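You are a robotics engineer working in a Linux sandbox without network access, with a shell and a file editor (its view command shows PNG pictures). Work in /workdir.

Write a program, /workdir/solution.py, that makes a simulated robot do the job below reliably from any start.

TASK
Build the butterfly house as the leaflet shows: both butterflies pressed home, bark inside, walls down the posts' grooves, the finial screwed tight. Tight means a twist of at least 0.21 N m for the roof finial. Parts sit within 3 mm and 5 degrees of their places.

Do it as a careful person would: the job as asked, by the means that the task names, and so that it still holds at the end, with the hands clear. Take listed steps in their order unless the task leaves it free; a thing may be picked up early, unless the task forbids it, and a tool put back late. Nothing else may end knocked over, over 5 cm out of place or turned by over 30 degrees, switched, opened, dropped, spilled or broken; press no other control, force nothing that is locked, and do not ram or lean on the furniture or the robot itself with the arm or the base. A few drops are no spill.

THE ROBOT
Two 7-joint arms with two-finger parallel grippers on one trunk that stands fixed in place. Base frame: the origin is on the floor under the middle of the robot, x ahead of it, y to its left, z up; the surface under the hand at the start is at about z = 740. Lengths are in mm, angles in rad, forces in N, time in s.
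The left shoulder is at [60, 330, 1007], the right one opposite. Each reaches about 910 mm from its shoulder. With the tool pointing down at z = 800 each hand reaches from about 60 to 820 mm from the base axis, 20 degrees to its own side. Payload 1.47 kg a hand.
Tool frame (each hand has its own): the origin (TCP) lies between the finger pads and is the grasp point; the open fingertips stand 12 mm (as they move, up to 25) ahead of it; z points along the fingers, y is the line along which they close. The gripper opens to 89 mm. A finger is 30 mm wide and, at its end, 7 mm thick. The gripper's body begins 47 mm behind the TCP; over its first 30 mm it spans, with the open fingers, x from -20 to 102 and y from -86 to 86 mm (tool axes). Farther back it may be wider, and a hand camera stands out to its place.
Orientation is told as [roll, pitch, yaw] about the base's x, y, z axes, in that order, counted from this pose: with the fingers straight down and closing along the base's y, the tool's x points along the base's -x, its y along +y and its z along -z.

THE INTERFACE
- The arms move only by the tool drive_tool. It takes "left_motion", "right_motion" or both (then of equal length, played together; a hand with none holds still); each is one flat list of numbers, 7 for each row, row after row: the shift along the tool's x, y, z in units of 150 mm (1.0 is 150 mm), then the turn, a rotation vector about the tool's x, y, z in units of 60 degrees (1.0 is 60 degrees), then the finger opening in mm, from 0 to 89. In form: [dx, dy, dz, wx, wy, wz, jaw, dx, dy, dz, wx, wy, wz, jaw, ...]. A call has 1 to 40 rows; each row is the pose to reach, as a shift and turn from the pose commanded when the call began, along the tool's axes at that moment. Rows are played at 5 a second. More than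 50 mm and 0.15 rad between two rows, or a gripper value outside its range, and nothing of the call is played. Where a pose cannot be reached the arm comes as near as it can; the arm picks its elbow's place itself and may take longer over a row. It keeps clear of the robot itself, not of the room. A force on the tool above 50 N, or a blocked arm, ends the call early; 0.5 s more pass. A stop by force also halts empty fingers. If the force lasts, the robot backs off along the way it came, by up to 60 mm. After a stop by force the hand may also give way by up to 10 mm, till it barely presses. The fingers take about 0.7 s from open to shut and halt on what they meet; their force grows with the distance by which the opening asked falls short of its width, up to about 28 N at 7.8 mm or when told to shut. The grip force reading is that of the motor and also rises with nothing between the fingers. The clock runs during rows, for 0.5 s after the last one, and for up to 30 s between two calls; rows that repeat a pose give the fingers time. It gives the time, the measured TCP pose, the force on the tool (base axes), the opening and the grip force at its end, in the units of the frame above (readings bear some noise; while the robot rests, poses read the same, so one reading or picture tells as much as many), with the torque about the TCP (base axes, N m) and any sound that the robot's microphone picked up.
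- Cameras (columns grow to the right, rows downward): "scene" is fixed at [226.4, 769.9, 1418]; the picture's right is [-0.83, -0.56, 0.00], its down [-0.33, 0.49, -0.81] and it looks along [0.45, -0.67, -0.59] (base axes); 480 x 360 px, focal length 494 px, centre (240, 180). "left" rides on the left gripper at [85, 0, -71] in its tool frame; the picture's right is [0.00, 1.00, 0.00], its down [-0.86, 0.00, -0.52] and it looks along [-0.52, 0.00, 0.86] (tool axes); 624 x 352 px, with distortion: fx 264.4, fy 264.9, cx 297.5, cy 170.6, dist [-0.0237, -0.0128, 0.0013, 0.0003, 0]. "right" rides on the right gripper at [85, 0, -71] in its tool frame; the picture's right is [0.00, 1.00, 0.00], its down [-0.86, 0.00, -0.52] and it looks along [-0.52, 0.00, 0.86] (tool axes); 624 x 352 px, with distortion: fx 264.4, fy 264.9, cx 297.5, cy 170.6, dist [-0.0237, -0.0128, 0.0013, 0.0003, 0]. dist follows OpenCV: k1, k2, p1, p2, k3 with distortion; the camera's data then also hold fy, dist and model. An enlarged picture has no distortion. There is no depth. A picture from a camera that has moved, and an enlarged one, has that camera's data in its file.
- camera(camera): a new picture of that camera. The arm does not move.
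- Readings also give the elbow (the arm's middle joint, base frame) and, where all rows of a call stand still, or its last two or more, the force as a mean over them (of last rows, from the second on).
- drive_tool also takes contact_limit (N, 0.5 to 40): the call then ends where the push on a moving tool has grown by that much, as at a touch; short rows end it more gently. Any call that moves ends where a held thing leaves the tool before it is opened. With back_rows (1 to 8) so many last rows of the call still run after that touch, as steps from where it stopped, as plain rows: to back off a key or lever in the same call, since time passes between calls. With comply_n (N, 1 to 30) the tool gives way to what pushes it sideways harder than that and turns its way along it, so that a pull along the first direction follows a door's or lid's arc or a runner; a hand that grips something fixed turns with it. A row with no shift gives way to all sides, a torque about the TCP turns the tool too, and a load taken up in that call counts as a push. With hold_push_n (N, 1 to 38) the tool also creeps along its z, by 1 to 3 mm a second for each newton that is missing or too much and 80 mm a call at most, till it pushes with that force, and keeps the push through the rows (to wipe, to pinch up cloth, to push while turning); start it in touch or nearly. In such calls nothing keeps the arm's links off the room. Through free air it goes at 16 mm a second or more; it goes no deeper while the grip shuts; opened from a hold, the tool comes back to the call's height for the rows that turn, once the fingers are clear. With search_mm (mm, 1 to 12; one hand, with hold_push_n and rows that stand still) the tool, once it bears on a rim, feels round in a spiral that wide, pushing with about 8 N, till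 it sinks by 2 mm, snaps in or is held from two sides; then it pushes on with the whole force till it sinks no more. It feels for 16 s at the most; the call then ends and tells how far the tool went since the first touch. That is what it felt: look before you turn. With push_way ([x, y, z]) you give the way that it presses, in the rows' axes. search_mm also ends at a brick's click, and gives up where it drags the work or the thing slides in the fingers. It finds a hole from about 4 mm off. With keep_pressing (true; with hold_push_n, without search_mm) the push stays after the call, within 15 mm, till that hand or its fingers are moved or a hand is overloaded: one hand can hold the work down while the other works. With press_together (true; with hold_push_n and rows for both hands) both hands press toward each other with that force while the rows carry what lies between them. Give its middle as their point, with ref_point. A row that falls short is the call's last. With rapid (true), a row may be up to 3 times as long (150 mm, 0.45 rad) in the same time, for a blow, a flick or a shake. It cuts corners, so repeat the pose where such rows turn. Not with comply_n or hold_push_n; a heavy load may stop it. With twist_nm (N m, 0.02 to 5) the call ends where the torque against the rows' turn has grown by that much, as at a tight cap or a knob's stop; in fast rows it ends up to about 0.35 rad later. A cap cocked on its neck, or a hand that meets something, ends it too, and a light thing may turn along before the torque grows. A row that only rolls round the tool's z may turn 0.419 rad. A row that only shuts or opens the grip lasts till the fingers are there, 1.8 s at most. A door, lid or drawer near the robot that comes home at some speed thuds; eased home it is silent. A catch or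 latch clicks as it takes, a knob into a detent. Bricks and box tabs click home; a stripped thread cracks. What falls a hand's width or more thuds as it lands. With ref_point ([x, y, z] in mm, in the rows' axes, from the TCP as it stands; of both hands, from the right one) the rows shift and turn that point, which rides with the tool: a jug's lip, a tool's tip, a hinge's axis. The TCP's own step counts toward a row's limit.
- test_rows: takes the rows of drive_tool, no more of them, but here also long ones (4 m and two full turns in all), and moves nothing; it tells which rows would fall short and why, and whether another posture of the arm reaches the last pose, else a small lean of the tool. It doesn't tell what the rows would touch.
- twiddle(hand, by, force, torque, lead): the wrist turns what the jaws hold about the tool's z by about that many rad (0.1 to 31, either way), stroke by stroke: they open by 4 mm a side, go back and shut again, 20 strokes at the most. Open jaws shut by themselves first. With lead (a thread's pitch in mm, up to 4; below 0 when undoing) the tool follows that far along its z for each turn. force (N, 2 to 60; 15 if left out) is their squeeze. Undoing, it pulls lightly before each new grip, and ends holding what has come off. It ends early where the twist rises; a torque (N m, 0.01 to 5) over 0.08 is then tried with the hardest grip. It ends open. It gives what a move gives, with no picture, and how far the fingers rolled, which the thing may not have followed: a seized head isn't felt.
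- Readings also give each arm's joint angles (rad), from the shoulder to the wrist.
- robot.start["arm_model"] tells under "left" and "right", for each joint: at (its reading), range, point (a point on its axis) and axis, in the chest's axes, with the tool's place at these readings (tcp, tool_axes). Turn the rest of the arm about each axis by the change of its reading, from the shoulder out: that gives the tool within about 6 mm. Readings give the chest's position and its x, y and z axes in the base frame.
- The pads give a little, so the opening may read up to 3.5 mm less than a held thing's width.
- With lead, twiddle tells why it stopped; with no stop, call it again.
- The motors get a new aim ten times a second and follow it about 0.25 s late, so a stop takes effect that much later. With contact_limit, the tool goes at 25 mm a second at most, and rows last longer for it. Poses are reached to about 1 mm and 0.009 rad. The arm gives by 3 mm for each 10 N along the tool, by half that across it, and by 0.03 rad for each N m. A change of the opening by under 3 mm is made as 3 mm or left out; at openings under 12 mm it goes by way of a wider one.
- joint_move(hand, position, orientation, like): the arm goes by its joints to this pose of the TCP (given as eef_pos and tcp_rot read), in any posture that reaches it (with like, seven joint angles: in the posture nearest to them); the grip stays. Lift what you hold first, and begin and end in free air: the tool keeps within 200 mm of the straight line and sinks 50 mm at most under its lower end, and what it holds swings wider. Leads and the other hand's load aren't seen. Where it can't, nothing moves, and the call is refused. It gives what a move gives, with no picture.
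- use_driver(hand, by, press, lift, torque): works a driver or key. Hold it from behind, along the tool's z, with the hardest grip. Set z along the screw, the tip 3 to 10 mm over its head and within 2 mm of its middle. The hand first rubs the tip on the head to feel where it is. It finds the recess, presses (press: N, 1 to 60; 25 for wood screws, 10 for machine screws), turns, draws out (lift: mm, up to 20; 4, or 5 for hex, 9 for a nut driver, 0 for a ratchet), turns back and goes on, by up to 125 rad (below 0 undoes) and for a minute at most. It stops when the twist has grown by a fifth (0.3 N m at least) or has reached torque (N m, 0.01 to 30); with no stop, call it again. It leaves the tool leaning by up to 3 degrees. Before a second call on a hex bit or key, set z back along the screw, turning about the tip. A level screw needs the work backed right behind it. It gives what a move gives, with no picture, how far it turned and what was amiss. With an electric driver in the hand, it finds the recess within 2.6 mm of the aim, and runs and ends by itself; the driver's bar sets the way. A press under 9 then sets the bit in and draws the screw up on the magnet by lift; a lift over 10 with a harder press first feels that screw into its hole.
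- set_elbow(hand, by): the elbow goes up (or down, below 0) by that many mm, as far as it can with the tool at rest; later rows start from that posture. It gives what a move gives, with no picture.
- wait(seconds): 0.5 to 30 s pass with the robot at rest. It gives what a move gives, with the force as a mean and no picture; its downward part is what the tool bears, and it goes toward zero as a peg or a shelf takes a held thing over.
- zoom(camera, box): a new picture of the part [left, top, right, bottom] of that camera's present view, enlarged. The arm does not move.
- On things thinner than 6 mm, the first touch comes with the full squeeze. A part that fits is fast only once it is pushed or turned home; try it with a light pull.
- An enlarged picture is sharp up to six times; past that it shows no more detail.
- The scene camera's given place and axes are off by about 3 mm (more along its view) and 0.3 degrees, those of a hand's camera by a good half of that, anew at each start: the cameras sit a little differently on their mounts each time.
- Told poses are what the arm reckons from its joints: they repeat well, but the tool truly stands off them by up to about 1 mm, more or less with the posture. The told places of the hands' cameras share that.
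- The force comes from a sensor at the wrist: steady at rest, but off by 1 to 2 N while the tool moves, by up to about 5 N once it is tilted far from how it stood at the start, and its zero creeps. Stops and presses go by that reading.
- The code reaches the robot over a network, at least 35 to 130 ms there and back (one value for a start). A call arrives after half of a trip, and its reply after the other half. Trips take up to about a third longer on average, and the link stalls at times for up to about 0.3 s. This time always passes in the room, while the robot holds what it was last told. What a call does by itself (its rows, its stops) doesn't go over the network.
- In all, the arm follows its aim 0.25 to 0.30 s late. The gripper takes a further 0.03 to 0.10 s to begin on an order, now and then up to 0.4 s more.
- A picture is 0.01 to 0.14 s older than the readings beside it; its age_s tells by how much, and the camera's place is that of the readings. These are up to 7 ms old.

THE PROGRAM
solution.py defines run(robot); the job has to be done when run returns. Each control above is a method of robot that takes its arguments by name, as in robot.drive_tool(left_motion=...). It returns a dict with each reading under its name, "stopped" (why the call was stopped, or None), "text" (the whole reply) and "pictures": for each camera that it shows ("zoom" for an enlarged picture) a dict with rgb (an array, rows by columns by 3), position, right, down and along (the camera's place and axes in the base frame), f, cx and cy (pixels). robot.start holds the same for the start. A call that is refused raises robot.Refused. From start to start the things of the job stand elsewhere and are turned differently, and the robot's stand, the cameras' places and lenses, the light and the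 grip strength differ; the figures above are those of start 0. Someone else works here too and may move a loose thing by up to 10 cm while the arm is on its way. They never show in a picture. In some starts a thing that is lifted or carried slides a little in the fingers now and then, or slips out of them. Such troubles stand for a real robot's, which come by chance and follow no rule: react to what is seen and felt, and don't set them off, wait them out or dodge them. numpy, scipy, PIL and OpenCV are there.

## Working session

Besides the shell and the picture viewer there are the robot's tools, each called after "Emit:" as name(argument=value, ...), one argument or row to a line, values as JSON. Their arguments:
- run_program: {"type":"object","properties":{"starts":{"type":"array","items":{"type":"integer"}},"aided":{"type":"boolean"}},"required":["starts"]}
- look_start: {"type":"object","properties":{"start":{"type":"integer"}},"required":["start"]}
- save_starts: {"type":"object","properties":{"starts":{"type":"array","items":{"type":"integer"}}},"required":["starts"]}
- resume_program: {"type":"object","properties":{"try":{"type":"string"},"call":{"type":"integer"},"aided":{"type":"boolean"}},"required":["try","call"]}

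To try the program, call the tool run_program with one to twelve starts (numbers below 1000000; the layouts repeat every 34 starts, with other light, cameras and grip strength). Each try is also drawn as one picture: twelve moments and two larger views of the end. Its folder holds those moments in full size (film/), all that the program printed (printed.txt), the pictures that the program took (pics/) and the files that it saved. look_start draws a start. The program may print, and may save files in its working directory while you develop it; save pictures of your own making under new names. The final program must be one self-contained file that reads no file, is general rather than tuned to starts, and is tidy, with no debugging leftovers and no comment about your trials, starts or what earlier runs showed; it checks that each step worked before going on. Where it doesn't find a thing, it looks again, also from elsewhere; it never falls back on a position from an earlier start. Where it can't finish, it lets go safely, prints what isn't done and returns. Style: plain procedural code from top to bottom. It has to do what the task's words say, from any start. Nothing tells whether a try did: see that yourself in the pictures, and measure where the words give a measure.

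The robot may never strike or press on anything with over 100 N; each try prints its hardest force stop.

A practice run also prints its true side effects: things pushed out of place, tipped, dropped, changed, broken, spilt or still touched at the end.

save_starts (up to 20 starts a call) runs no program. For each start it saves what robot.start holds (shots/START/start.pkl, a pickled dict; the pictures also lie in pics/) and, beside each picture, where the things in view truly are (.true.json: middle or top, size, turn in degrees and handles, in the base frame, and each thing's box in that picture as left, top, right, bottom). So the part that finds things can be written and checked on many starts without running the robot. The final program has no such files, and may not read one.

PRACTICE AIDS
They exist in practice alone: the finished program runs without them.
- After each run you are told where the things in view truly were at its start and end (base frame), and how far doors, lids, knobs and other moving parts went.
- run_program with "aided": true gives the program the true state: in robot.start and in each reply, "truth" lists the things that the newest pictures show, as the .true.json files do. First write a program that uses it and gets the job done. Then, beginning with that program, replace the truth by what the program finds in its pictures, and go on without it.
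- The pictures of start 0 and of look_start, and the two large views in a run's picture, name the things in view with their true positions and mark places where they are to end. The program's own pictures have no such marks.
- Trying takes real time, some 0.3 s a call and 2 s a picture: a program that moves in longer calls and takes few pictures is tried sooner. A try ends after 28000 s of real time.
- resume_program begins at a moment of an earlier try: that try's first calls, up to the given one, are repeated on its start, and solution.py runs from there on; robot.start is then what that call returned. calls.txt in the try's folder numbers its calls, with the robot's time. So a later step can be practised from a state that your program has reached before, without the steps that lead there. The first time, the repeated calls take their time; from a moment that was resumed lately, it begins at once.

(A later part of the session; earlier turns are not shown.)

```bash
cd /workdir; cat src/a_shapes.py src/b_arms.py
```

```text
"""Builds the butterfly house that the leaflet shows.

Lengths are in mm. A pose is a 4 x 4 matrix. Every thing is modelled by convex solids; the same
models serve to find it in pictures and to keep the arms clear of it.
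"""
import contextlib
import functools
import itertools

import cv2
import numpy as np
from scipy.sparse.csgraph import dijkstra
from scipy.spatial import ConvexHull
from scipy.spatial.transform import Rotation

DEG = np.pi / 180
X, Y, Z = np.eye(3)
HANDS = ("left", "right")
RNG = np.random.default_rng(0)
EDGE_DATA = ("edge", "along", "n1", "n2", "smooth")


# ---------------------------------------------------------------- poses

def pose(place=(0, 0, 0), turn=None):
    T = np.eye(4)
    T[:3, 3] = place
    if turn is not None:
        T[:3, :3] = turn
    return T


def rot(vector):
    return Rotation.from_rotvec(vector).as_matrix()


def rotvec(R):
    return Rotation.from_matrix(R[:3, :3]).as_rotvec()


def yawed(degrees, place=(0, 0, 0)):
    return pose(place, rot(Z * degrees * DEG))


def inv(T):
    return pose(-T[:3, :3].T @ T[:3, 3], T[:3, :3].T)


def at(T, points):
    return np.asarray(points, float) @ T[:3, :3].T + T[:3, 3]


def shifted(T, by):
    return pose(T[:3, 3] + by, T[:3, :3])


def turned(T, vector, about):
    R = rot(vector)
    return pose(about - R @ about, R) @ T


def norm(v):
    return np.linalg.norm(v, axis=-1)


def unit(v):
    return v / np.maximum(norm(v), 1e-9)[..., None]


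def apart(A, B):
    """Distance and angle (degrees) between two poses."""
    return norm(A[:3, 3] - B[:3, 3]), norm(rotvec(inv(A) @ B)) / DEG


# ---------------------------------------------------------------- shapes

def solid(points, colour=None):
    """A convex solid: its face planes, triangles and creases."""
    points = np.array(points, float)
    hull = ConvexHull(points)
    normals = hull.equations[:, :3]
    creases = [(*points[np.delete(hull.simplices[i], k)], normals[i], normals[j])
               for i, others in enumerate(hull.neighbors) for k, j in enumerate(others)
               if i < j and normals[i] @ normals[j] < 0.99999]
    first = np.unique(hull.equations.round(4) + 0.0, axis=0, return_index=True)[1]
    return dict(points=points, colour=colour, planes=hull.equations[first], normals=normals,
                triangles=points[hull.simplices], creases=creases, low=points.min(0), high=points.max(0))


def box(xs, ys, zs, colour=None):
    return solid(list(itertools.product(xs, ys, zs)), colour)


def taper(levels, colour=None, centre=(0, 0)):
    """A stack of rectangles, each given as (z, half length, half width)."""
    return solid([(centre[0] + i * a, centre[1] + j * b, z)
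                  for z, a, b in levels for i in (-1, 1) for j in (-1, 1)], colour)


def lathe(levels, colour=None, centre=(0, 0), sides=24):
    """A stack of circles, each given as (z, radius)."""
    angles = np.arange(sides) * 2 * np.pi / sides
    grow = 1 / np.cos(np.pi / sides / 1.25)
    return solid([(centre[0] + grow * r * np.cos(a), centre[1] + grow * r * np.sin(a), z)
                  for z, r in levels for a in angles], colour)


def outside(piece, points):
    """How far points lie outside a solid (below zero: inside)."""
    return (points @ piece["planes"][:, :3].T + piece["planes"][:, 3]).max(-1)


def filled(solids, cuts, points):
    full = np.any([outside(s, points) < 0 for s in solids], axis=0)
    return full & ~np.any([outside(c, points) < 0.01 for c in cuts], axis=0) if cuts else full


def shape(solids, cuts=(), step=1.0):
    """A thing's model: solids less cuts, with points along its edges and points on its skin."""
    rows = []
    for piece in list(solids) + list(cuts):
        for a, b, n1, n2 in piece["creases"]:
            count = max(1, round(norm(b - a) / step))
            rows += [(a + (b - a) * (k + 0.5) / count, (b - a) / count, n1, n2) for k in range(count)]
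    point, along, n1, n2 = np.array(rows).transpose(1, 0, 2)
    angles = (np.arange(16) + 0.37) * np.pi / 8
    ring = n1[:, None] * np.cos(angles)[:, None] + np.cross(unit(along), n1)[:, None] * np.sin(angles)[:, None]
    share = filled(solids, cuts, point[:, None] + 0.2 * ring).mean(1)
    smooth = (n1 * n2).sum(1) > np.cos(24 * DEG)
    keep = (share > 0) & (share < 1) & (smooth | (share != 0.5))
    triangles = np.concatenate([s["triangles"] for s in solids])
    areas = norm(np.cross(triangles[:, 1] - triangles[:, 0], triangles[:, 2] - triangles[:, 0])) / 2
    pick = RNG.choice(len(areas), 1500, p=areas / areas.sum())
    skin = (triangles[pick] * RNG.dirichlet([1, 1, 1], len(pick))[..., None]).sum(1)
    normal = np.concatenate([s["normals"] for s in solids])[pick]
    colour = np.array([s["colour"] for s in solids for _ in s["triangles"]])[pick]
    bare = ~filled(solids, (), skin + 0.1 * normal)
    corners = np.concatenate([s["points"] for s in solids])
    return dict(solids=solids, edge=point[keep], along=along[keep], n1=n1[keep], n2=n2[keep], smooth=smooth[keep],
                skin=skin[bare], normal=normal[bare], colour=colour[bare], area=np.full(bare.sum(), areas.sum() / len(pick)),
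                corners=corners, middle=(corners.min(0) + corners.max(0)) / 2, size=norm(np.ptp(corners, axis=0)))


def merged(members):
    """One model of several, each given with its pose."""
    model = {key: np.concatenate([at(T, m[key]) for m, T in members]) for key in ("edge", "skin", "corners")}
    model.update({key: np.concatenate([m[key] @ T[:3, :3].T for m, T in members]) for key in ("along", "n1", "n2", "normal")})
    model.update({key: np.concatenate([m[key] for m, T in members]) for key in ("smooth", "colour", "area")})
    model["solids"] = [solid(at(T, s["points"]), s["colour"]) for m, T in members for s in m["solids"]]
    return dict(model, middle=members[0][0]["middle"], size=norm(np.ptp(model["corners"], axis=0)))


def slot(x, y, length, width, zs):
    return box((x - length / 2, x + length / 2), (y - width / 2, y + width / 2), zs)


def floor_shape():
    cuts = [slot(x, y, 12.6, 12.6, (8, 20)) for x in (-45, 45) for y in (-45, 45)]
    cuts += [slot(x, 0, 11, 41, (10, 20)) for x in (-19, 19)]
    cuts += [lathe([(8, r), (20, r)], centre=c) for r, c in ((15.5, (0, -98)), (4.2, (-52, -108)), (4.2, (52, -108)))]
    return shape([box((-72, 72), (-132, 66), (0, 20), "cedar"), lathe([(20, 3), (244, 3)], "cedar", sides=16)], cuts)


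def post_shape():
    grooves = [[(x, y * w, z) for x in (4, 10) for y in (-1, 1) for z, w in levels]
               for levels in (((11, 3.5), (155, 3.5)), ((155, 3.5), (161, 5.4)))]
    cuts = [solid(np.array(g)[:, order]) for g in grooves for order in ([0, 1, 2], [1, 0, 2])]
    return shape([taper([(11, 10, 10), (161, 10, 10)], "ivory"),
                  taper([(0, 3.5, 3.5), (3, 6, 6), (11, 6, 6)], "ivory")], cuts)


def wall_shape(colour, openings):
    cuts = [solid([(x + 4 * np.cos(a), y, 78 + (half - 4) * np.sign(np.sin(a)) + 4 * np.sin(a))
                   for a in np.arange(7.5, 360, 15) * DEG for y in (-3, 3)]) for x, half in openings]
    return shape([taper([(0, 38, 2), (3, 40, 3), (146, 40, 3), (149, 38, 2)], colour)], cuts)


def butterfly_shape(colour, notch, fore, hind):
    wings = [solid([(side * x, y, z + 0.25 * x) for x, y in [(1.5, 0), notch] + outline for z in (49.8, 52.8)], colour)
             for outline in (fore, hind) for side in (-1, 1)]
    return shape([lathe([(0, 2.7), (1.3, 4), (11, 4)], "pine"), lathe([(11, 6.7), (15, 6.7)], "green"),
                  lathe([(15, 3.8), (38.9, 3.8)], "green"), box((-7, 7), (-11.8, 11.8), (38.9, 51.5), "black")] + wings,
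                 step=0.6)


def rack_shape(length, width, cuts):
    return shape([taper([(0, length / 2, width / 2), (20, length / 2, width / 2)], "slate")], cuts)


POST_SEATS = (-75, -25, 25, 75)
WALL_SEATS = ((-52, -50), (52, -50), (-52, 50), (52, 50))
BARK_SEATS = (-90, -40)
STEM_SEATS = (18, 85)
SHAPES = {
    "floor": floor_shape(),
    "post": post_shape(),
    "back wall": wall_shape("pink", []),
    "side wall": wall_shape("teal", [(0, 38)]),
    "front wall": wall_shape("yellow", [(-21, 32), (0, 46), (21, 32)]),
    "bark": shape([taper([(0, 18.5, 3.5), (2.5, 20, 5), (122.5, 20, 5), (125, 18.5, 3.5)], "brown")]),
    "roof": shape([taper([(6, 74, 74), (10, 74, 74), (47, 16, 16)], "red"), taper([(47, 16, 16), (69, 16, 16)], "ivory"),
                   taper([(0, 64, 64), (6, 64, 64)], "ivory")], [slot(0, 0, 7.4, 7.4, (47, 69))]),
    "cup": shape([lathe([(0, 13.4), (2.5, 15), (28, 15)], "copper", sides=32)],
                 [lathe([(4, 12.8), (28, 12.8)], sides=32)], 0.6),
    "finial": shape([lathe([(0, 14.3), (20, 14.3), (26, 10), (33, 3.8)], "brown", sides=32),
                     lathe([(33, 3.8), (40, 2)], "brown", sides=16)], [lathe([(0, 3.5), (12, 3.5)])], 0.6),
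    "orange butterfly": butterfly_shape("orange", (17.5, 0.7),
                                        [(22.8, 7.5), (24.7, 16), (21.9, 20.1), (13, 18.1), (4.3, 10.6)],
                                        [(19.9, -5), (18.5, -12.7), (12, -17.8), (5.9, -14.5), (2.2, -8)]),
    "blue butterfly": butterfly_shape("blue", (15.2, 0.1),
                                      [(20, 1.5), (23.9, 7), (23, 13.3), (17.7, 17.2), (9.7, 16.4), (3.9, 11.4)],
                                      [(19.9, -4.5), (19.4, -11), (13.4, -15.7), (6.4, -14.1), (2.3, -8)]),
    "leaflet": shape([solid([(x + 0.5 * up, y, 0.866 * up) for x in (0, 200) for y in (-900, 900) for up in (0, 310)],
                            "paper")], step=50),
    "post rack": rack_shape(200, 56, [slot(x, 0, 13, 13, (8, 20)) for x in POST_SEATS]),
    "wall rack": rack_shape(210, 140, [slot(x, y, 82.5, 7.2, (6, 20)) for x, y in WALL_SEATS]),
    "bark rack": rack_shape(230, 70, [slot(x, 0, 11.5, 41.5, (8, 20)) for x in BARK_SEATS]
                            + [lathe([(8, 4.7), (20, 4.7)], centre=(x, 0)) for x in STEM_SEATS]),
    "haze": shape([box((380, 1100), (-900, 900), (700, 985), "paper")], step=200),
    "wrist": shape([taper([(-250, 52, 52), (-150, 45, 45)], "ivory")], step=10),
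    "hand": shape([box((-58, 108), (-86, 86), (-150, 25), "black")], step=10),
    "forearm": shape([taper([(-330, 55, 55), (50, 55, 55)], "ivory", (-15, 0))], step=10),
}


def tip_reach(gap):
    """How far the fingertips stand ahead of the TCP at this opening."""
    return np.sqrt(52 ** 2 - (gap / 2 - 9) ** 2) - 26.5


def finger_solids(gap):
    """Pads, their backs and the linkage, in the tool's frame."""
    half, tip = gap / 2, tip_reach(gap)
    elbow = [np.interp(gap, (0, 10, 30, 60, 89), v) for v in ((52, 57.5, 66, 77.5, 86), (-39.5, -42, -49, -58, -71))]
    pieces = [[(x, half + y, tip + z) for x, z in ((-16, -42), (16, -42), (-16, -3), (16, -3), (-13, 0), (13, 0))
               for y in (0, 6.6)],
              [(x, half + y, tip + z) for x, z in ((-8.5, -42), (8.5, -42), (-8.5, -15), (8.5, -15), (-4, -10.3), (4, -10.3))
               for y in (6.6, 13.4)],
              [(x, y, z) for x in (-15, 15) for y, z in ((half + 2, tip - 42), (half + 16, tip - 42), (10, -55), (40, -55))],
              [(x, y, z) for x in (-8, 8) for y, z in ((half + 16, tip - 42), (elbow[0], elbow[1] + 4),
                                                       (elbow[0], elbow[1] - 4), (40, elbow[1] - 26))]]
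    return [solid(np.array(p) * (1, side, 1), "black") for p in pieces for side in (-1, 1)]


# ---------------------------------------------------------------- the things of the job

WALLS = ("side wall", "back wall", "front wall")
BUTTERFLIES = ("orange butterfly", "blue butterfly")
SMALL = ("cup", "finial", *BUTTERFLIES)
SYMMETRY = {**dict.fromkeys(WALLS, 2), "bark": 2, "roof": 4, "cup": 12, "finial": 12}
# For each rack: the kinds that a seat takes, and where such a part sits.
SEATS = {"post rack": [(("post",), pose((x, 0, 9))) for x in POST_SEATS],
         "wall rack": [(WALLS, pose((x, y, 6.5))) for x, y in WALL_SEATS],
         "bark rack": [(("bark",), yawed(90, (x, 0, 8))) for x in BARK_SEATS]
         + [(BUTTERFLIES, pose((x, 0, 9))) for x in STEM_SEATS]}
STOCK = {"wall rack": ["side wall", "front wall", "back wall", "side wall"], "bark rack": ["bark"] * 2, "post rack": ["post"] * 4}
BIG = ("floor", "roof", *SEATS)
# How a loose part may rest: its tilt and its roll about its own axis.
RESTS = {"cup": ((0, 0), (90, 0), (180, 0)), "finial": ((91, 0), (0, 0), (122, 0)),
         "post": ((90, 0),), "bark": ((90, 0), (90, 90)), **dict.fromkeys(WALLS, ((90, 0),)),
         **dict.fromkeys(BUTTERFLIES, ((80, 0), (75, 180), (70, 90), (70, -90), (180, 0)))}
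# The leaflet's steps. A seat: the kind of part, its pose on the floor and how deep it goes in.
STEPS = (
    [("cup", pose((0, -98, 8)), 12), ("orange butterfly", pose((-52, -108, 9.5)), 11), ("blue butterfly", pose((52, -108, 9.5)), 11)],
    [("bark", yawed(90, (x, 0, 8)), 12) for x in (-19, 19)],
    [("post", yawed(yaw) @ pose((-45, -45, 9)), 11) for yaw in (0, 90, 180, 270)],
    [("side wall", yawed(90, (x, 0, 20)), 150) for x in (-45, 45)] + [("back wall", pose((0, 45, 20)), 150)],
    [("front wall", pose((0, -45, 20)), 150)],
    [("roof", pose((0, 0, 163)), 81)],
    [("finial", pose((0, 0, 233)), 11)],
)
NOW = {}


def add_thing(kind, T=None, base=None, seat=None):
    NOW["things"].append(dict(kind=kind, pose=T, base=base, seat=seat, held=None, done=False, failed=()))
    return NOW["things"][-1]


def things_of(*kinds):
    return [t for t in NOW["things"] if t["kind"] in kinds]


def members(base):
    return [t for t in NOW["things"] if base is not None and t["base"] is base]


def obstacles(*but):
    return [t for t in NOW["things"] if t["pose"] is not None and not (t["base"] or t)["held"] and not t["held"]
            and not any(t is b for b in but)]


def load(hand):
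    return next((t for t in NOW["things"] if t["held"] == hand), None)


def set_pose(thing, T):
    """Notes where a thing is; whatever sits in it goes along."""
    for member in members(thing):
        member["pose"] = None if T is None else T @ member["seat"]
    thing["pose"] = T


def seat_in(thing, base, T):
    thing.update(base=base, seat=inv(base["pose"]) @ T if base else None, held=None)
    set_pose(thing, T)


def lose(thing):
    thing.update(held=None, base=None, done=False)
    set_pose(thing, None)


def model_of(thing):
    """A thing's model, together with whatever sits in it."""
    parts = [(SHAPES[t["kind"]], t["seat"]) for t in members(thing)]
    return merged([(SHAPES[thing["kind"]], np.eye(4))] + parts) if parts else SHAPES[thing["kind"]]


def resting(kind, tilt, roll):
    """The pose of a part at rest, counted from the spot on the table under its middle."""
    R = rot(X * tilt * DEG) @ rot(Z * roll * DEG)
    middle = R @ SHAPES[kind]["middle"]
    return pose((-middle[0], -middle[1], -(SHAPES[kind]["corners"] @ R.T)[:, 2].min()), R)


def upended(kind, T):
    return T @ turned(np.eye(4), Y * np.pi, SHAPES[kind]["middle"])


def alike(kind, T, other):
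    """Of the poses that are as good as T, the one nearest to another pose."""
    if kind in ("bark", "back wall") and T[:3, 2] @ other[:3, 2] < 0:
        T = upended(kind, T)
    step = 360 / SYMMETRY.get(kind, 1) if SYMMETRY.get(kind, 1) <= 4 else 0.1
    R = (inv(T) @ other)[:2, :2]
    return T @ yawed(round(np.arctan2(R[1, 0] - R[0, 1], R.trace()) / DEG / step) * step)


# ---------------------------------------------------------------- the arms and the room that they need

TABLE = 740.0
SHOULDER = {"left": np.array([60, 330, 1007.0]), "right": np.array([60, -330, 1007.0])}
SIDE = {"left": 1, "right": -1}
SIGNS = {"left": np.array([-1, 1, -1, 1, -1, 1, -1.0]), "right": np.ones(7)}
LOWEST = np.array([-3.054, -2.024, -3.054, 0.5, -3.054, -1.658, -3.054])
HIGHEST = np.array([3.054, 2.059, 3.054, 3.0, 3.054, 2.4, 3.054])
UPPER_ARM, FOREARM, WRIST = np.array([[52.5, 0, 293], [-77.5, 0, 342.5], [-76, 0, 97]])
FLANGE = yawed(180, (0, 0, 150))
DOWN = np.diag([-1.0, 1, -1])
CAMERA = pose((85, 0, -70.5), np.array([[0, 1, 0], [-0.855, 0, -0.5186], [-0.5186, 0, 0.855]]).T)
HOUSING = [taper([(-47, 21, 49), (-105, 30, 49), (-150, 37.5, 38)]), box((-58, -30), (-16, 16), (-122, -85)),
           solid(at(CAMERA, list(itertools.product((-15, 15), (-15, 15), (-30, -1))))),
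           solid([(x, y, z) for x, z in ((30, -112), (30, -148), (104, -100), (88, -88)) for y in (-12, 12)])]
LINK_BALLS = ((4, np.outer(np.arange(-300, 1, 50), Z), 60), (5, np.array([[-40, 0, 0]]), 62),
              (6, np.outer(np.arange(-135, -20, 22), Z), 52))


def spin(axis, angle):
    """Turns about the y axis (1) or the z axis (2) by an array of angles."""
    i, j = (axis + 1) % 3, (axis + 2) % 3
    R = np.zeros(np.shape(angle) + (3, 3))
    R[..., axis, axis] = 1
    R[..., i, i] = R[..., j, j] = np.cos(angle)
    R[..., j, i] = np.sin(angle)
    R[..., i, j] = -R[..., j, i]
    return R


def forward(hand, q):
    """The poses of the seven joints and of the tool, for one posture or for many."""
    q = np.asarray(q) * SIGNS[hand]
    frames = [pose(SHOULDER[hand])]
    for k, offset in enumerate((0, 0, 0, UPPER_ARM, FOREARM, 0, WRIST)):
        link = np.zeros(q.shape[:-1] + (4, 4))
        link[..., :3, :3], link[..., :3, 3], link[..., 3, 3] = spin(2 - k % 2, q[..., k]), offset, 1
        frames.append(frames[-1] @ link)
    return frames[1:] + [frames[-1] @ FLANGE]


def postures(hand, T):
    """The postures that bring the tool to a pose, sampled along the last joint."""
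    q7 = np.linspace(-2.9, 2.9, 120)
    flange = T @ inv(FLANGE)
    R6 = flange[:3, :3] @ spin(2, -q7)
    wrist = flange[:3, 3] - R6 @ WRIST - SHOULDER[hand]
    cosine = (norm(wrist) ** 2 - norm(UPPER_ARM) ** 2 - norm(FOREARM) ** 2) / (2 * norm(UPPER_ARM) * norm(FOREARM))
    q7, R6, wrist, cosine = (v[np.abs(cosine) < 1] for v in (q7, R6, wrist, cosine))
    q4 = np.arccos(cosine) + np.arccos(unit(UPPER_ARM) @ unit(FOREARM))
    seen4, seen6 = UPPER_ARM @ spin(1, q4) + FOREARM, np.einsum("nij,ni->nj", R6, wrist)
    cosine = seen4[:, 2] / np.hypot(seen6[:, 0], seen6[:, 2])
    q7, R6, q4, seen4, seen6, cosine = (v[np.abs(cosine) < 1] for v in (q7, R6, q4, seen4, seen6, cosine))
    q6 = -np.arccos(cosine) - np.arctan2(seen6[:, 0], seen6[:, 2])
    seen5 = np.einsum("nij,nj->ni", spin(1, q6), seen6)
    q5 = np.arctan2(seen4[:, 1], seen4[:, 0]) - np.arctan2(seen5[:, 1], seen5[:, 0])
    R3 = R6 @ spin(1, -q6) @ spin(2, -q5) @ spin(1, -q4)
    q1, q2, q3 = np.arctan2(R3[:, 1, 2], R3[:, 0, 2]), np.arccos(R3[:, 2, 2].clip(-1, 1)), np.arctan2(R3[:, 2, 1], -R3[:, 2, 0])
    Q = np.r_[np.c_[q1, q2, q3, q4, q5, q6, q7], np.c_[q1 + np.pi, -q2, q3 + np.pi, q4, q5, q6, q7]]
    return ((Q + np.pi) % (2 * np.pi) - np.pi) * SIGNS[hand]


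def strain(Q):
    """How awkward postures are: near a joint's end, stretched, twisted or with a straight wrist."""
    spare = np.minimum(Q - LOWEST, HIGHEST - Q)
    cost = 12 * (np.maximum(0.5 - spare, 0) ** 2).sum(-1) + 0.25 * (Q[..., [0, 2, 4]] ** 2).sum(-1)
    return np.where((spare.min(-1) > 0.15) & (Q[..., 5] > 0.25), cost + np.maximum(0.6 - Q[..., 5], 0), np.inf)


def follow(hand, Q, T):
    """The postures that the arm takes on a short straight way from the postures Q to the pose T (nan: none)."""
    for _ in range(12):
        frames = forward(hand, Q)
        tool = frames[7]
        miss = np.c_[(T[:3, 3] - tool[:, :3, 3]) / 300,
                     Rotation.from_matrix(T[:3, :3] @ tool[:, :3, :3].transpose(0, 2, 1)).as_rotvec()]
        if norm(miss).max() < 1e-3:
            break
        axes = np.stack([frames[k][:, :3, 2 - k % 2] for k in range(7)], 1) * SIGNS[hand][:, None]
        arms = np.stack([tool[:, :3, 3] - frames[k][:, :3, 3] for k in range(7)], 1)
        rates = np.concatenate([np.cross(axes, arms) / 300, axes], 2)
        step = (rates @ np.linalg.solve(rates.transpose(0, 2, 1) @ rates + 1e-4 * np.eye(6), miss[..., None]))[..., 0]
        Q = Q + step / np.maximum(1, norm(step) / 0.25)[:, None]
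    return np.where(norm(miss)[:, None] < 2e-3, Q, np.nan)


def dots(solids, spacing):
    """Points spread over the skins of solids, their corners among them."""
    points = [s["points"] for s in solids]
    for triangle in np.concatenate([s["triangles"] for s in solids]):
        n = int(norm(triangle - np.roll(triangle, 1, 0)).max() * 1.5 / spacing) + 1
        points.append(np.array([(i, j, n - i - j) for i in range(n + 1) for j in range(n + 1 - i)]) / n @ triangle)
    points = np.concatenate(points)
    return points[np.sort(np.unique(np.rint(points / spacing), axis=0, return_index=True)[1])]


@functools.cache
def gripper_solids(gap):
    return finger_solids(gap) + HOUSING


@functools.cache
def gripper_balls(gap, coarse=False):
    """Points on the gripper, with the room that each needs around it."""
    solids = gripper_solids(gap)
    groups = ((solids[:8], 14, 3), (solids[8:], 22, 8)) if coarse else ((solids[:4], 6, 1), (solids[4:], 12, 5))
    return np.concatenate([np.c_[points, np.full(len(points), room)]
                           for group, spacing, room in groups for points in [dots(group, spacing)]])


@functools.cache
def part_balls(kind):
    points = dots(SHAPES[kind]["solids"], 5 + SHAPES[kind]["size"] / 30)
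    return np.c_[points, np.zeros(len(points))]


def placed(T, balls):
    """Balls (x, y, z, radius) as carried by one pose or by many."""
    centres = balls[:, :3] @ np.swapaxes(T[..., :3, :3], -1, -2) + T[..., None, :3, 3]
    return np.concatenate([centres, np.broadcast_to(balls[:, 3:], centres.shape[:-1] + (1,))], -1)


def link_balls(frames):
    return np.concatenate([placed(frames[k], np.c_[points, np.full(len(points), radius)])
                           for k, points, radius in LINK_BALLS], -2)


def clearance(balls, things, enough=25.0, table=TABLE):
    """The least room between each set of balls and the table or the things. The thin rod counts as thicker."""
    flat = balls.reshape(-1, 4)
    room = np.minimum(flat[:, 2] - flat[:, 3] - table, enough)
    low, high = (flat[:, :3] - flat[:, 3:] - enough).T.copy(), (flat[:, :3] + flat[:, 3:] + enough).T.copy()
    for thing in things:
        model = SHAPES[thing["kind"]]
        corners = at(thing["pose"], model["corners"])
        near = np.flatnonzero(low[2] < corners[:, 2].max())
        for k in (0, 1):
            near = near[(low[k, near] < corners[:, k].max()) & (high[k, near] > corners[:, k].min())]
        if len(near):
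            local = at(inv(thing["pose"]), flat[near, :3])
            for piece in model["solids"]:
                radius = flat[near, 3] + 6 * (np.sort(piece["high"] - piece["low"])[1] < 7)
                beyond = norm(local - local.clip(piece["low"], piece["high"]))
                close = beyond - radius < room[near]
                distance = outside(piece, local[close])
                distance = np.where(distance > 0, np.maximum(distance, beyond[close]), distance) - radius[close]
                room[near[close]] = np.minimum(room[near[close]], distance)
    return room.reshape(balls.shape[:-1]).min(-1)


def within_reach(hand, poses):
    return all(norm(at(T, (0, 0, -247)) - SHOULDER[hand]) < 720 and SIDE[hand] * T[1, 3] > -270 for T in poses)


def reach(hand, poses, things):
    """The easiest postures for straight moves from the first of the poses to each other one, and their strain."""
    if not within_reach(hand, poses):
        return None
    Q = postures(hand, poses[0])
    cost = strain(Q)
    if not np.isfinite(cost).any():
        return None
    Q = Q[np.argsort(cost)[:min(np.isfinite(cost).sum(), 25):3]]
    Q = np.stack([Q] + [follow(hand, Q, T) for T in poses[1:]], 1)
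    Q = Q[np.isfinite(strain(Q)).all(1)]
    if len(Q):
        Q = Q[clearance(link_balls(forward(hand, Q)), things, 10.0).min(1) > 5]
    if not len(Q):
        return None
    cost = strain(Q).max(1)
    return Q[cost.argmin()], cost.min()


def find_way(hand, start, goal, balls, things, loaded):
    """Postures to pass on a free way to a goal, with these balls riding on the tool. A load goes low over the bench."""
    def room(Q):
        frames = forward(hand, Q)
        tips = placed(frames[7], balls)
        spare = clearance(np.concatenate([tips, link_balls(frames)], 1), things, 40.0)
        return frames[7], np.minimum(spare, frames[7][:, 0, 3] - 430 if loaded else tips[..., 0].min(1) - 240)

    def is_free(a, b):
        swing = norm(forward(hand, a)[7][:3, 3] - forward(hand, b)[7][:3, 3]) + 200 * np.abs(a - b).max()
        tools, spare = room(np.linspace(a, b, int(swing / 14) + 3))
        far = norm(tools[:, None, :3, 3] - ends[:, :3, 3])
        return (spare > np.minimum(wanted, (np.minimum(room_at_ends, wanted) - 3 + wanted / 120 * far).min(1))).all()

    nodes = np.array([start, goal])
    ends, room_at_ends = room(nodes)
    for wanted, count in ((25, 0), (25, 30), (16, 30), (9, 60), (4, 100)):
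        for T, q in zip(ends, nodes[:2]):
            for k in range(count):
                aside = RNG.normal(size=3) * (60, 60, 0) * (k % 3) - RNG.uniform(0, 80) * T[:3, 2] * (k % 2)
                via = follow(hand, q[None], shifted(T, 220 * RNG.random() ** 2 * Z + aside))
                if np.isfinite(strain(via)[0]) and room(via)[1][0] > wanted:
                    nodes = np.r_[nodes, via]
        height = (forward(hand, nodes)[7][:, 2, 3] - ends[:, 2, 3].max()).clip(0) / 120 * loaded
        length = norm((nodes[:, None] - nodes) * (1.5, 1.5, 1, 1.2, 0.6, 0.6, 0.4)) + 0.4 + height + height[:, None]
        free = set()
        for _ in range(10 * count + 1):
            before = dijkstra(length, indices=1, return_predecessors=True)[1]
            if before[0] < 0:
                break
            route = [0]
            while route[-1] != 1:
                route.append(before[route[-1]])
            for a, b in zip(route, route[1:]):
                if (a, b) not in free and not is_free(nodes[a], nodes[b]):
                    length[a, b] = length[b, a] = 0
                    break
                free.add((a, b))
            else:
                return nodes[route]
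    return None
```

```bash
cd /workdir; cat src/c_fit.py src/d_robot.py
```

```text
# ---------------------------------------------------------------- fitting a model to the edges in pictures

FINEST = 0.17


def project(view, points):
    """Pixels and depths of points."""
    d = at(view["from base"], points)
    depth = np.maximum(d[..., 2], 1.0)
    return d[..., :2] / depth[..., None] * view["f"] + view["centre"], d[..., 2]


def in_picture(view, pixels, border=0):
    height, width = view["rgb"].shape[:2]
    return (pixels >= border).all(-1) & (pixels[..., 0] <= width - 1 - border) & (pixels[..., 1] <= height - 1 - border)


def hidden(points, eye, blockers):
    """Which points have a solid between them and the eye. A blocker is (solids, pose, how far it is widened)."""
    covered = np.zeros(len(points), bool)
    for solids, T, widen in blockers:
        start, end = at(inv(T), points), at(inv(T), eye)
        way = end - start
        for piece in solids:
            middle = (piece["low"] + piece["high"]) / 2
            nearest = np.clip(((middle - start) * way).sum(1) / (way * way).sum(1), 0, 1)
            near = ~covered & (norm(start + nearest[:, None] * way - middle) < norm(piece["high"] - middle) + widen + 1)
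            if near.any():
                planes = piece["planes"]
                offset = start[near] @ planes[:, :3].T + planes[:, 3] - widen
                rate = way[near] @ planes[:, :3].T
                t = -offset / np.where(np.abs(rate) < 1e-9, 1e-9, rate)
                enter, leave = np.where(rate <= -1e-9, t, 0).max(1), np.where(rate > -1e-9, t, 1).min(1)
                covered[near] = np.maximum(enter, 0) < np.minimum(leave, 1)
    return covered


def visible_edges(model, T, view, blockers, most=350):
    """Edge points that a view should show: their places, pixels, normals in the picture and lengths.

    Lengths in the picture count in steps of one pixel, or of FINEST mm where that is more; a normal is one step long."""
    eye = view["eye"]
    sight = at(inv(T), eye) - model["edge"]
    outline = ((sight * model["n1"]).sum(1) > 0) != ((sight * model["n2"]).sum(1) > 0)
    use = outline | ~model["smooth"]
    points = at(T, model["edge"][use])
    pixels, depth = project(view, points)
    step = np.maximum(1, FINEST * view["f"] / depth.clip(30))
    along = project(view, at(T, (model["edge"] + model["along"])[use]))[0] - pixels
    length = norm(along) / step * ((depth > 30) & in_picture(view, pixels, 4))
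    spacing = max(3.0, length.sum() / (2 * most))
    count = np.diff(np.floor(np.cumsum(np.r_[0, length]) / spacing))
    index = np.flatnonzero(count)
    index = index[~hidden(points[index], eye, [(model["solids"], T, -0.12)] + blockers)]
    normals = unit(along[index]) @ np.array([[0, 1], [-1, 0]]) * step[index, None]
    return points[index], pixels[index], normals, count[index] * spacing


def pixel_rates(view, points, normals, about):
    """How far each point moves along its normal in the picture for a shift and a turn about a point."""
    d, normals = at(view["from base"], points), normals / norm(normals)[:, None] ** 2
    rate = np.c_[normals, -(normals * d[:, :2]).sum(1) / d[:, 2]] * (view["f"] / d[:, 2:]) @ view["from base"][:3, :3]
    return np.c_[rate, np.cross(points - about, rate)]


def edge_peaks(view, pixels, normals, reach):
    """The changes of colour met along each normal: their offsets in steps and their strengths (0 to 1)."""
    offsets = np.arange(-reach - 2, reach + 3, dtype=float)
    line = pixels[:, None] + offsets[:, None] * normals[:, None]
    across = (normals @ np.array([[0, 1], [-1, 0]]))[:, None]
    profile = sum(cv2.remap(view["smooth"], (line + k * across).astype(np.float32), None, cv2.INTER_LINEAR,
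                            borderMode=cv2.BORDER_REPLICATE) for k in (-1.5, 0, 1.5)) / 3
    slope = norm(profile[:, 2:] - profile[:, :-2]) / 2
    before, here, after = slope[:, :-2], slope[:, 1:-1], slope[:, 2:]
    contrast = here / (1.5 + 0.018 * profile[:, 2:-2].mean(-1))
    strength = contrast ** 2 / (1 + contrast ** 2) * ((here > before) & (here >= after))
    for k in (2, 3):
        wider = np.pad(here, ((0, 0), (k, k)))
        strength *= here > 0.3 * np.maximum(wider[:, :-2 * k], wider[:, 2 * k:])
    where = offsets[2:-2] + 0.5 * (after - before) / np.maximum(2 * here - before - after, 1e-6) * (strength > 0)
    best = np.argsort(-strength, axis=1)[:, :min(8, reach + 1)]
    return np.take_along_axis(where, best, 1), np.take_along_axis(strength, best, 1)


def doubt(shift, tilt, yaw, height=None):
    """Standard errors of a pose in the base's axes (mm and degrees), as a matrix."""
    return np.diag([shift, shift, shift if height is None else height, tilt * DEG, tilt * DEG, yaw * DEG])


def search_edges(rates, where, strength, weight, start, spread):
    """A random search, narrowing down, for the step that brings the most edge points onto peaks."""
    centre, root = start, np.eye(len(start)) * spread
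    reach = int(np.abs(where).max()) + 2
    grid = np.arange(-reach, reach + 0.1, 0.5)
    rows = np.arange(len(rates))[:, None]
    for _ in range(7):
        blur = np.clip(0.35 * np.median(norm(rates @ root)), 1.2, 6)
        table = (strength[..., None] * np.exp(-0.5 * ((where[..., None] - grid) / blur) ** 2)).max(1)
        table = (table - table.mean(1, keepdims=True) * min(1, reach / blur / 8)) * weight[:, None]
        tries = centre + RNG.normal(size=(700, len(start))) @ root.T
        tries[0] = centre
        cell = np.clip(np.rint((rates @ (tries - start).T + reach) * 2).astype(int), 0, len(grid) - 1)
        score = table[rows, cell].sum(0) / weight.sum() - 0.004 * (tries ** 2).sum(1)
        elite = tries[np.argsort(-score)[:40]]
        centre = elite[:10].mean(0)
        root = np.linalg.cholesky((elite - centre).T @ (elite - centre) / 40 + 1e-8 * np.eye(len(start)))
    return centre


def settle(rates, where, strength, weight, start, states, blurs):
    """Draws each state's edge points onto their nearest peaks. Returns the states, their information and their matches."""
    for blur in blurs:
        miss = where - ((states - start) @ rates.T)[..., None]
        likely = strength * np.exp(-0.5 * (miss / blur) ** 2)
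        miss = np.take_along_axis(miss, likely.argmax(2)[..., None], 2)[..., 0]
        trust = likely.max(2) * weight / 12
        information = (trust[:, None] * rates.T) @ rates + np.eye(len(start))
        states = states + np.linalg.solve(information, ((trust * miss) @ rates - states)[..., None])[..., 0]
    miss = where - ((states - start) @ rates.T)[..., None]
    return states, information, (strength * np.exp(-0.5 * (miss / 1.2) ** 2)).max(2) @ weight / weight.sum()


def hop(rates, where, strength, weight, start, centre):
    """The best of the states that are met along the least certain directions."""
    loose = np.linalg.eigh((rates.T * weight) @ rates)[1][:, :2].T
    tries = np.r_[[start], centre + np.multiply.outer(np.linspace(-2.4, 2.4, 21), loose).reshape(-1, len(start))]
    states, _, matches = settle(rates, where, strength, weight, start, tries, (4, 2.5, 1.5, 1.2))
    return states[(matches - 0.004 * (states ** 2).sum(1)).argmax()]


def fit_edges(model, T0, errors, views, blockers, about=None, searches=1):
    """The pose near T0, within its standard errors, at which the model's edges lie on those in the views.

    Views from other arm postures than the last one's get a small shift of their own. Returns the pose, the share
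    of the edges found, and the standard errors that remain."""
    about = at(T0, model["middle"]) if about is None else about
    stands = [s for s in dict.fromkeys(v["stand"] for v in views) if s != views[-1]["stand"]]
    state = np.zeros(6 + 3 * len(stands))
    result = dict(pose=T0, match=0.0, errors=errors, about=about, length=0.0)
    stages = [1.0, 0.5][:searches] + [None, None]
    for number, spread in enumerate(stages):
        step = errors @ state[:6]
        T = shifted(turned(T0, step[3:], about), step[:3])
        rates, where, strength, weight = [], [], [], []
        for view in views:
            own = slice(6 + 3 * stands.index(view["stand"]), 9 + 3 * stands.index(view["stand"])) \
                if view["stand"] in stands else None
            slack = np.hypot(0.6, 0.003 * norm(view["eye"] - about))
            nudge = slack * state[own] if own else np.zeros(3)
            points, pixels, normals, length = visible_edges(model, shifted(T, nudge), view, blockers + view["blockers"])
            if len(points) < 5:
                continue
            rate = pixel_rates(view, points, normals, about + step[:3])
            full = np.zeros((len(points), len(state)))
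            full[:, :6] = rate @ errors
            if own:
                full[:, own] = slack * rate[:, :3]
            reach = int(np.clip(2.5 * spread * np.percentile(norm(full), 80), 7, 70)) if spread else 7
            peaks = edge_peaks(view, pixels, normals, reach)
            for store, value in zip((rates, where, strength, weight), (full, *peaks, length)):
                store.append(value)
        if not rates:
            return result
        rates, where, strength, weight = map(np.concatenate, (rates, where, strength, weight))
        start = state
        if spread:
            few = [values[::1 + len(rates) // 400] for values in (rates, where, strength, weight)]
            state = hop(*few, start, search_edges(*few, start, spread))
        blurs = (2.0, 1.5, 1.2, 1.0) if number < len(stages) - 1 else (1.0, 0.8, 0.7, 0.7)
        (state,), (information,), (match,) = settle(rates, where, strength, weight, start, state[None], blurs)
    step = errors @ state[:6]
    left = errors @ np.linalg.cholesky(np.linalg.inv(information)[:6, :6])
    return dict(pose=shifted(turned(T0, step[3:], about), step[:3]), match=match, errors=left, about=about + step[:3],
                length=weight.sum())


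def error_at(fit, point):
    """The standard error of a fit at a point, along the base's axes."""
    return norm(fit["errors"][:3] + np.cross(fit["errors"][3:].T, point - fit["about"]).T)


def make_view(picture, stand, correction=(0, 0, 0)):
    """A picture with its camera's pose; the correction is a shift of the camera along its own axes."""
    axes = np.array([picture["right"], picture["down"], picture["along"]], float).T
    axes = Rotation.from_matrix(axes).as_matrix()
    eye = picture["position"] + axes @ correction
    rgb = np.asarray(picture["rgb"])
    return dict(rgb=rgb, smooth=cv2.GaussianBlur(rgb.astype(np.float32), (0, 0), 0.7), f=picture["f"], stand=stand,
                centre=np.array([picture["cx"], picture["cy"]]) - 0.5, eye=eye, blockers=[],
                **{"from base": inv(pose(eye, axes))})


# ---------------------------------------------------------------- moving and looking

OTHER = {"left": "right", "right": "left"}
ABOVE_ALL = TABLE + 270


class Trouble(Exception):
    """A step did not go as meant."""


def order(control, **arguments):
    try:
        reply = getattr(NOW["robot"], control)(**arguments)
    except NOW["robot"].Refused as refusal:
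        raise Trouble(f"{control} was refused: {refusal}")
    NOW["read"].update(reply)
    NOW["heard"] += str(reply.get("heard", ""))
    NOW["at rest"] = control in ("wait", "zoom")
    return reply


def rest():
    """Lets the arms come to rest, before they look or measure."""
    if not NOW["at rest"]:
        order("wait", seconds=0.5)


def reading(hand, name):
    return np.array(NOW["read"][f"{hand}_{name}"], float)


def tool(hand):
    return pose(reading(hand, "eef_pos"), Rotation.from_euler("xyz", reading(hand, "tcp_rot")).as_matrix() @ DOWN)


def play(hand, poses, **options):
    """Moves the tool through poses, one to a row. Tells whether it got to the last one without a stop."""
    for first in range(0, len(poses), 20):
        part = poses[first:first + 20]
        steps = [inv(NOW["aim"][hand]) @ T for T in part]
        rows = [float(v) for step in steps for v in (*step[:3, 3] / 150, *rotvec(step) / (60 * DEG), NOW["gap"][hand])]
        reply = order("drive_tool", **{hand + "_motion": rows}, **options)
        distance, angle = apart(tool(hand), part[-1])
        if reply["stopped"] or distance > 3.5 or angle > 2 or "hold_push_n" in options:
            NOW["aim"][hand] = tool(hand)
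            return False
        NOW["aim"][hand] = part[-1]
    return True


def glide(hand, goal, speed=120, **options):
    """Moves the tool straight to a pose. Tells whether it got there without a stop."""
    start = NOW["aim"][hand]
    step = inv(start) @ goal
    count = int(max(norm(step[:3, 3]) / (speed / 5), norm(rotvec(step)) / 0.12)) + 1
    return play(hand, [start @ pose(step[:3, 3] * k / count, rot(rotvec(step) * k / count)) for k in range(1, count + 1)],
                **options)


def steer(hand, goal, **options):
    """Moves the tool so that it will read this pose."""
    return glide(hand, goal @ inv(tool(hand)) @ NOW["aim"][hand], **options)


def set_gap(hand, gap):
    NOW["gap"][hand] = gap
    order("drive_tool", **{hand + "_motion": [0.0] * 6 + [float(gap)]})


def riders(hand):
    """The balls that ride on a tool: the gripper's and those of what it holds, also as it would hang after a slide."""
    thing = load(hand)
    balls = gripper_balls(round(float(reading(hand, "finger_gap")) / 4) * 4, True)
    if thing is None:
        return balls
    parts = [(thing["grip"], thing), (shifted(thing["grip"], -15 * tool(hand)[2, :3]), thing)]
    parts += [(thing["grip"] @ t["seat"], t) for t in members(thing)]
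    return np.concatenate([balls] + [placed(T, part_balls(t["kind"])) for T, t in parts])


def arm_things(hand):
    """An arm and its load, as things that the other one has to keep clear of."""
    frames, thing = forward(hand, reading(hand, "joint angles")), load(hand)
    return [dict(kind=kind, pose=frames[k]) for kind, k in (("hand", 7), ("wrist", 7), ("forearm", 4))] \
        + ([dict(kind=thing["kind"], pose=frames[7] @ thing["grip"])] if thing else [])


def within_range(balls, thing):
    """Which balls could meet a thing if someone had moved it."""
    near = np.zeros(balls.shape[:-1], bool)
    for piece in SHAPES[thing["kind"]]["solids"]:
        points = at(thing["pose"], piece["points"])
        centre = points[:, :2].mean(0)
        near |= (norm(balls[..., :2] - centre) < norm(points[:, :2] - centre).max() + 100) \
            & (balls[..., 2] - balls[..., 3] < points[:, 2].max() + 10)
    return near


def swing(hand, q):
    """Takes an arm to a posture by its joints. Tells whether it got there."""
    T = forward(hand, q)[7]
    reply = order("joint_move", hand=hand, position=T[:3, 3].tolist(), like=q.tolist(),
                  orientation=Rotation.from_matrix(T[:3, :3] @ DOWN).as_euler("xyz").tolist())
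    arrived = not reply["stopped"] and apart(tool(hand), T)[0] < 5
    NOW["aim"][hand] = T if arrived else tool(hand)
    return arrived


def travel(hand, goal):
    """Takes an arm to a posture, around whatever stands in the way.

    In free air an empty hand goes by its joints. Near things it first makes sure that they still stand there, and
    it feels its way down."""
    things = [t for t in obstacles() if t["kind"] != "leaflet"]
    unknown = [dict(kind="haze", pose=np.eye(4))] if lost() and lowest(hand) > ABOVE_ALL - 15 else []
    way = find_way(hand, reading(hand, "joint angles"), goal, riders(hand), obstacles() + arm_things(OTHER[hand]) + unknown,
                   load(hand) is not None)
    if way is None:
        raise Trouble("there is no free way")
    for a, b in zip(way, way[1:]):
        tools = forward(hand, np.linspace(a, b, 21))[7]
        count = int(20 * max(max(d / 24, angle / 6) for d, angle in map(apart, tools, tools[1:]))) + 1
        Q = np.linspace(a, b, count + 1)
        tools = forward(hand, Q)[7]
        balls = placed(tools, riders(hand))
        near = np.array([within_range(balls[1:], t) for t in things] + [balls[1:, :, 2] < TABLE + 50])
        sinking = ((balls[:-1, :, 2] - balls[1:, :, 2]) * near.any(0)).max(1) > 3
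        care = np.where(sinking, 2, near.any((0, 2)) | bool(load(hand)))
        for level, run in itertools.groupby(range(count), care.__getitem__):
            run = list(run)
            for part in np.array_split(run, len(run) // 9 + 1 if level else int(np.abs(b - a).max() * len(run) / count / 1.7) + 1):
                if norm(tools[part[-1] + 1, :2, 3] - tool(hand)[:2, 3]) > 30:
                    check_ahead(hand, [t for t, close in zip(things, near) if t["kind"] in BIG and close[part].any()])
                if not (play(hand, tools[part + 1], **dict(contact_limit=10) if level == 2 else {}) if level
                        else swing(hand, Q[part[-1] + 1])):
                    if level == 2 and clearance(placed(tool(hand), riders(hand)), things) > 0:
                        steer(hand, tools[part[0]], speed=60)
                    raise Trouble("the arm stopped on its way")
    if np.abs(reading(hand, "joint angles") - goal).max() > 0.3 and clearance(placed(tool(hand), riders(hand)), things) > 12:
        swing(hand, goal)


def go_to(hand, T):
    way = reach(hand, [T], obstacles() + arm_things(OTHER[hand]))
    if way is None:
        raise Trouble("a pose is out of reach")
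    travel(hand, way[0][0])


def lowest(hand):
    return placed(tool(hand), riders(hand))[:, 2].min()


def rise(hand):
    """Takes a hand up above everything on the bench."""
    if lowest(hand) < ABOVE_ALL:
        q = follow(hand, reading(hand, "joint angles")[None], shifted(tool(hand), (ABOVE_ALL + 15 - lowest(hand)) * Z))
        if np.isfinite(q).all():
            with contextlib.suppress(Trouble):
                travel(hand, q[0])


def leaning(place, heading, lean, roll=0):
    """A tool pose that points down and leans toward a heading; with no roll the camera is on the near side."""
    return pose(place, rot(Z * heading * DEG) @ rot(-Y * lean * DEG) @ DOWN @ rot(Z * roll * DEG))


def facing(place, point):
    """A tool pose from which the camera sees a point well above the fingers."""
    x, y, z = np.subtract(point, place)
    return leaning(place, np.arctan2(y, x) / DEG, np.clip(np.arctan2(np.hypot(x, y) + 90, -z) / DEG - 27, 0, 48))


def park(hand, watched=(570, 0, 800)):
    """Takes a hand out of the other one's way, with its camera toward a point."""
    T = facing((420, SIDE[hand] * 490, 1130), watched)
    distance, angle = apart(tool(hand), T)
    if distance > 10 or angle > 12:
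        go_to(hand, T)


def arm_blockers(hand):
    return [(gripper_solids(round(float(reading(hand, "finger_gap")))), tool(hand), 2.0)] \
        + [(SHAPES[t["kind"]]["solids"], t["pose"], 0.0) for t in arm_things(hand)[1:3]]


def blockers(*but):
    """What may hide these things from a camera: the other things, wherever they stand or are held."""
    return [(SHAPES[t["kind"]]["solids"], t["pose"], -0.1 if any(t is b["base"] for b in but) else 1.0)
            for t in obstacles(*but) if t["kind"] != "leaflet"] \
        + [(SHAPES[t["kind"]]["solids"], tool(t["held"]) @ t["grip"], 2.0)
           for t in NOW["things"] if t["held"] and not any(t is b for b in but)]


def take_view(hand, box):
    rest()
    picture = order("zoom", camera=hand, box=[float(v) for v in box])["pictures"]["zoom"]
    view = make_view(picture, (hand, *np.rint(NOW["aim"][hand][:3, 3] / 20)), NOW["mount"][hand])
    view.update(hand=hand, tool=tool(hand), gap=float(reading(hand, "finger_gap")))
    view["blockers"] = [(gripper_solids(round(view["gap"]))[:-3], view["tool"], 1.5), *arm_blockers(OTHER[hand])]
    return view


def zoom(hand, points, margin=1.2):
    """An enlarged view from a hand's camera that holds these points."""
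    lens = NOW["robot"].start["pictures"][hand]
    size = np.array(lens["rgb"].shape[1::-1], float)
    rays = at(inv(tool(hand) @ CAMERA), points)
    least = min(max(1 / 12, lens["f"] / rays[:, 2].clip(10).mean() / 16), 1 / 2)
    rays = (rays[:, :2] / np.maximum(rays[:, 2:], 10)).clip((-1.3, -0.75), (1.3, 0.75))
    r2 = (rays ** 2).sum(1, keepdims=True)
    pixels = rays * (1 + lens["dist"][0] * r2 + lens["dist"][1] * r2 ** 2) * lens["f"] + (lens["cx"], lens["cy"])
    half = size * np.clip((np.ptp(pixels, axis=0) / size).max() * margin / 2, least, 1 / 2)
    middle = ((pixels.min(0) + pixels.max(0)) / 2).clip(half, size - half)
    return take_view(hand, np.r_[middle - half, middle + half])


def mount_error(view):
    """How far a hand's camera sits off its told place, along its own axes, from the rims of the finger pads."""
    half, tip = view["gap"] / 2, tip_reach(view["gap"]) - 0.7
    pads = shape([box((-15, 13), (side * half, side * (half + 0.1)), (tip - 28, tip)) for side in (-1, 1)], step=0.5)
    x, y, z = pads["edge"].T
    rims = (np.abs(y) < half + 0.01) & ((z > tip - 0.01) | (x < -14.99))
    pads.update({key: pads[key][rims] for key in EDGE_DATA})
    fit = fit_edges(pads, view["tool"], doubt(2.5, 0.02, 0.02), [dict(view, blockers=[])], [], view["eye"], 2)
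    return view["from base"][:3, :3] @ (view["tool"] - fit["pose"])[:3, 3] if fit["match"] > 0.6 else None
```

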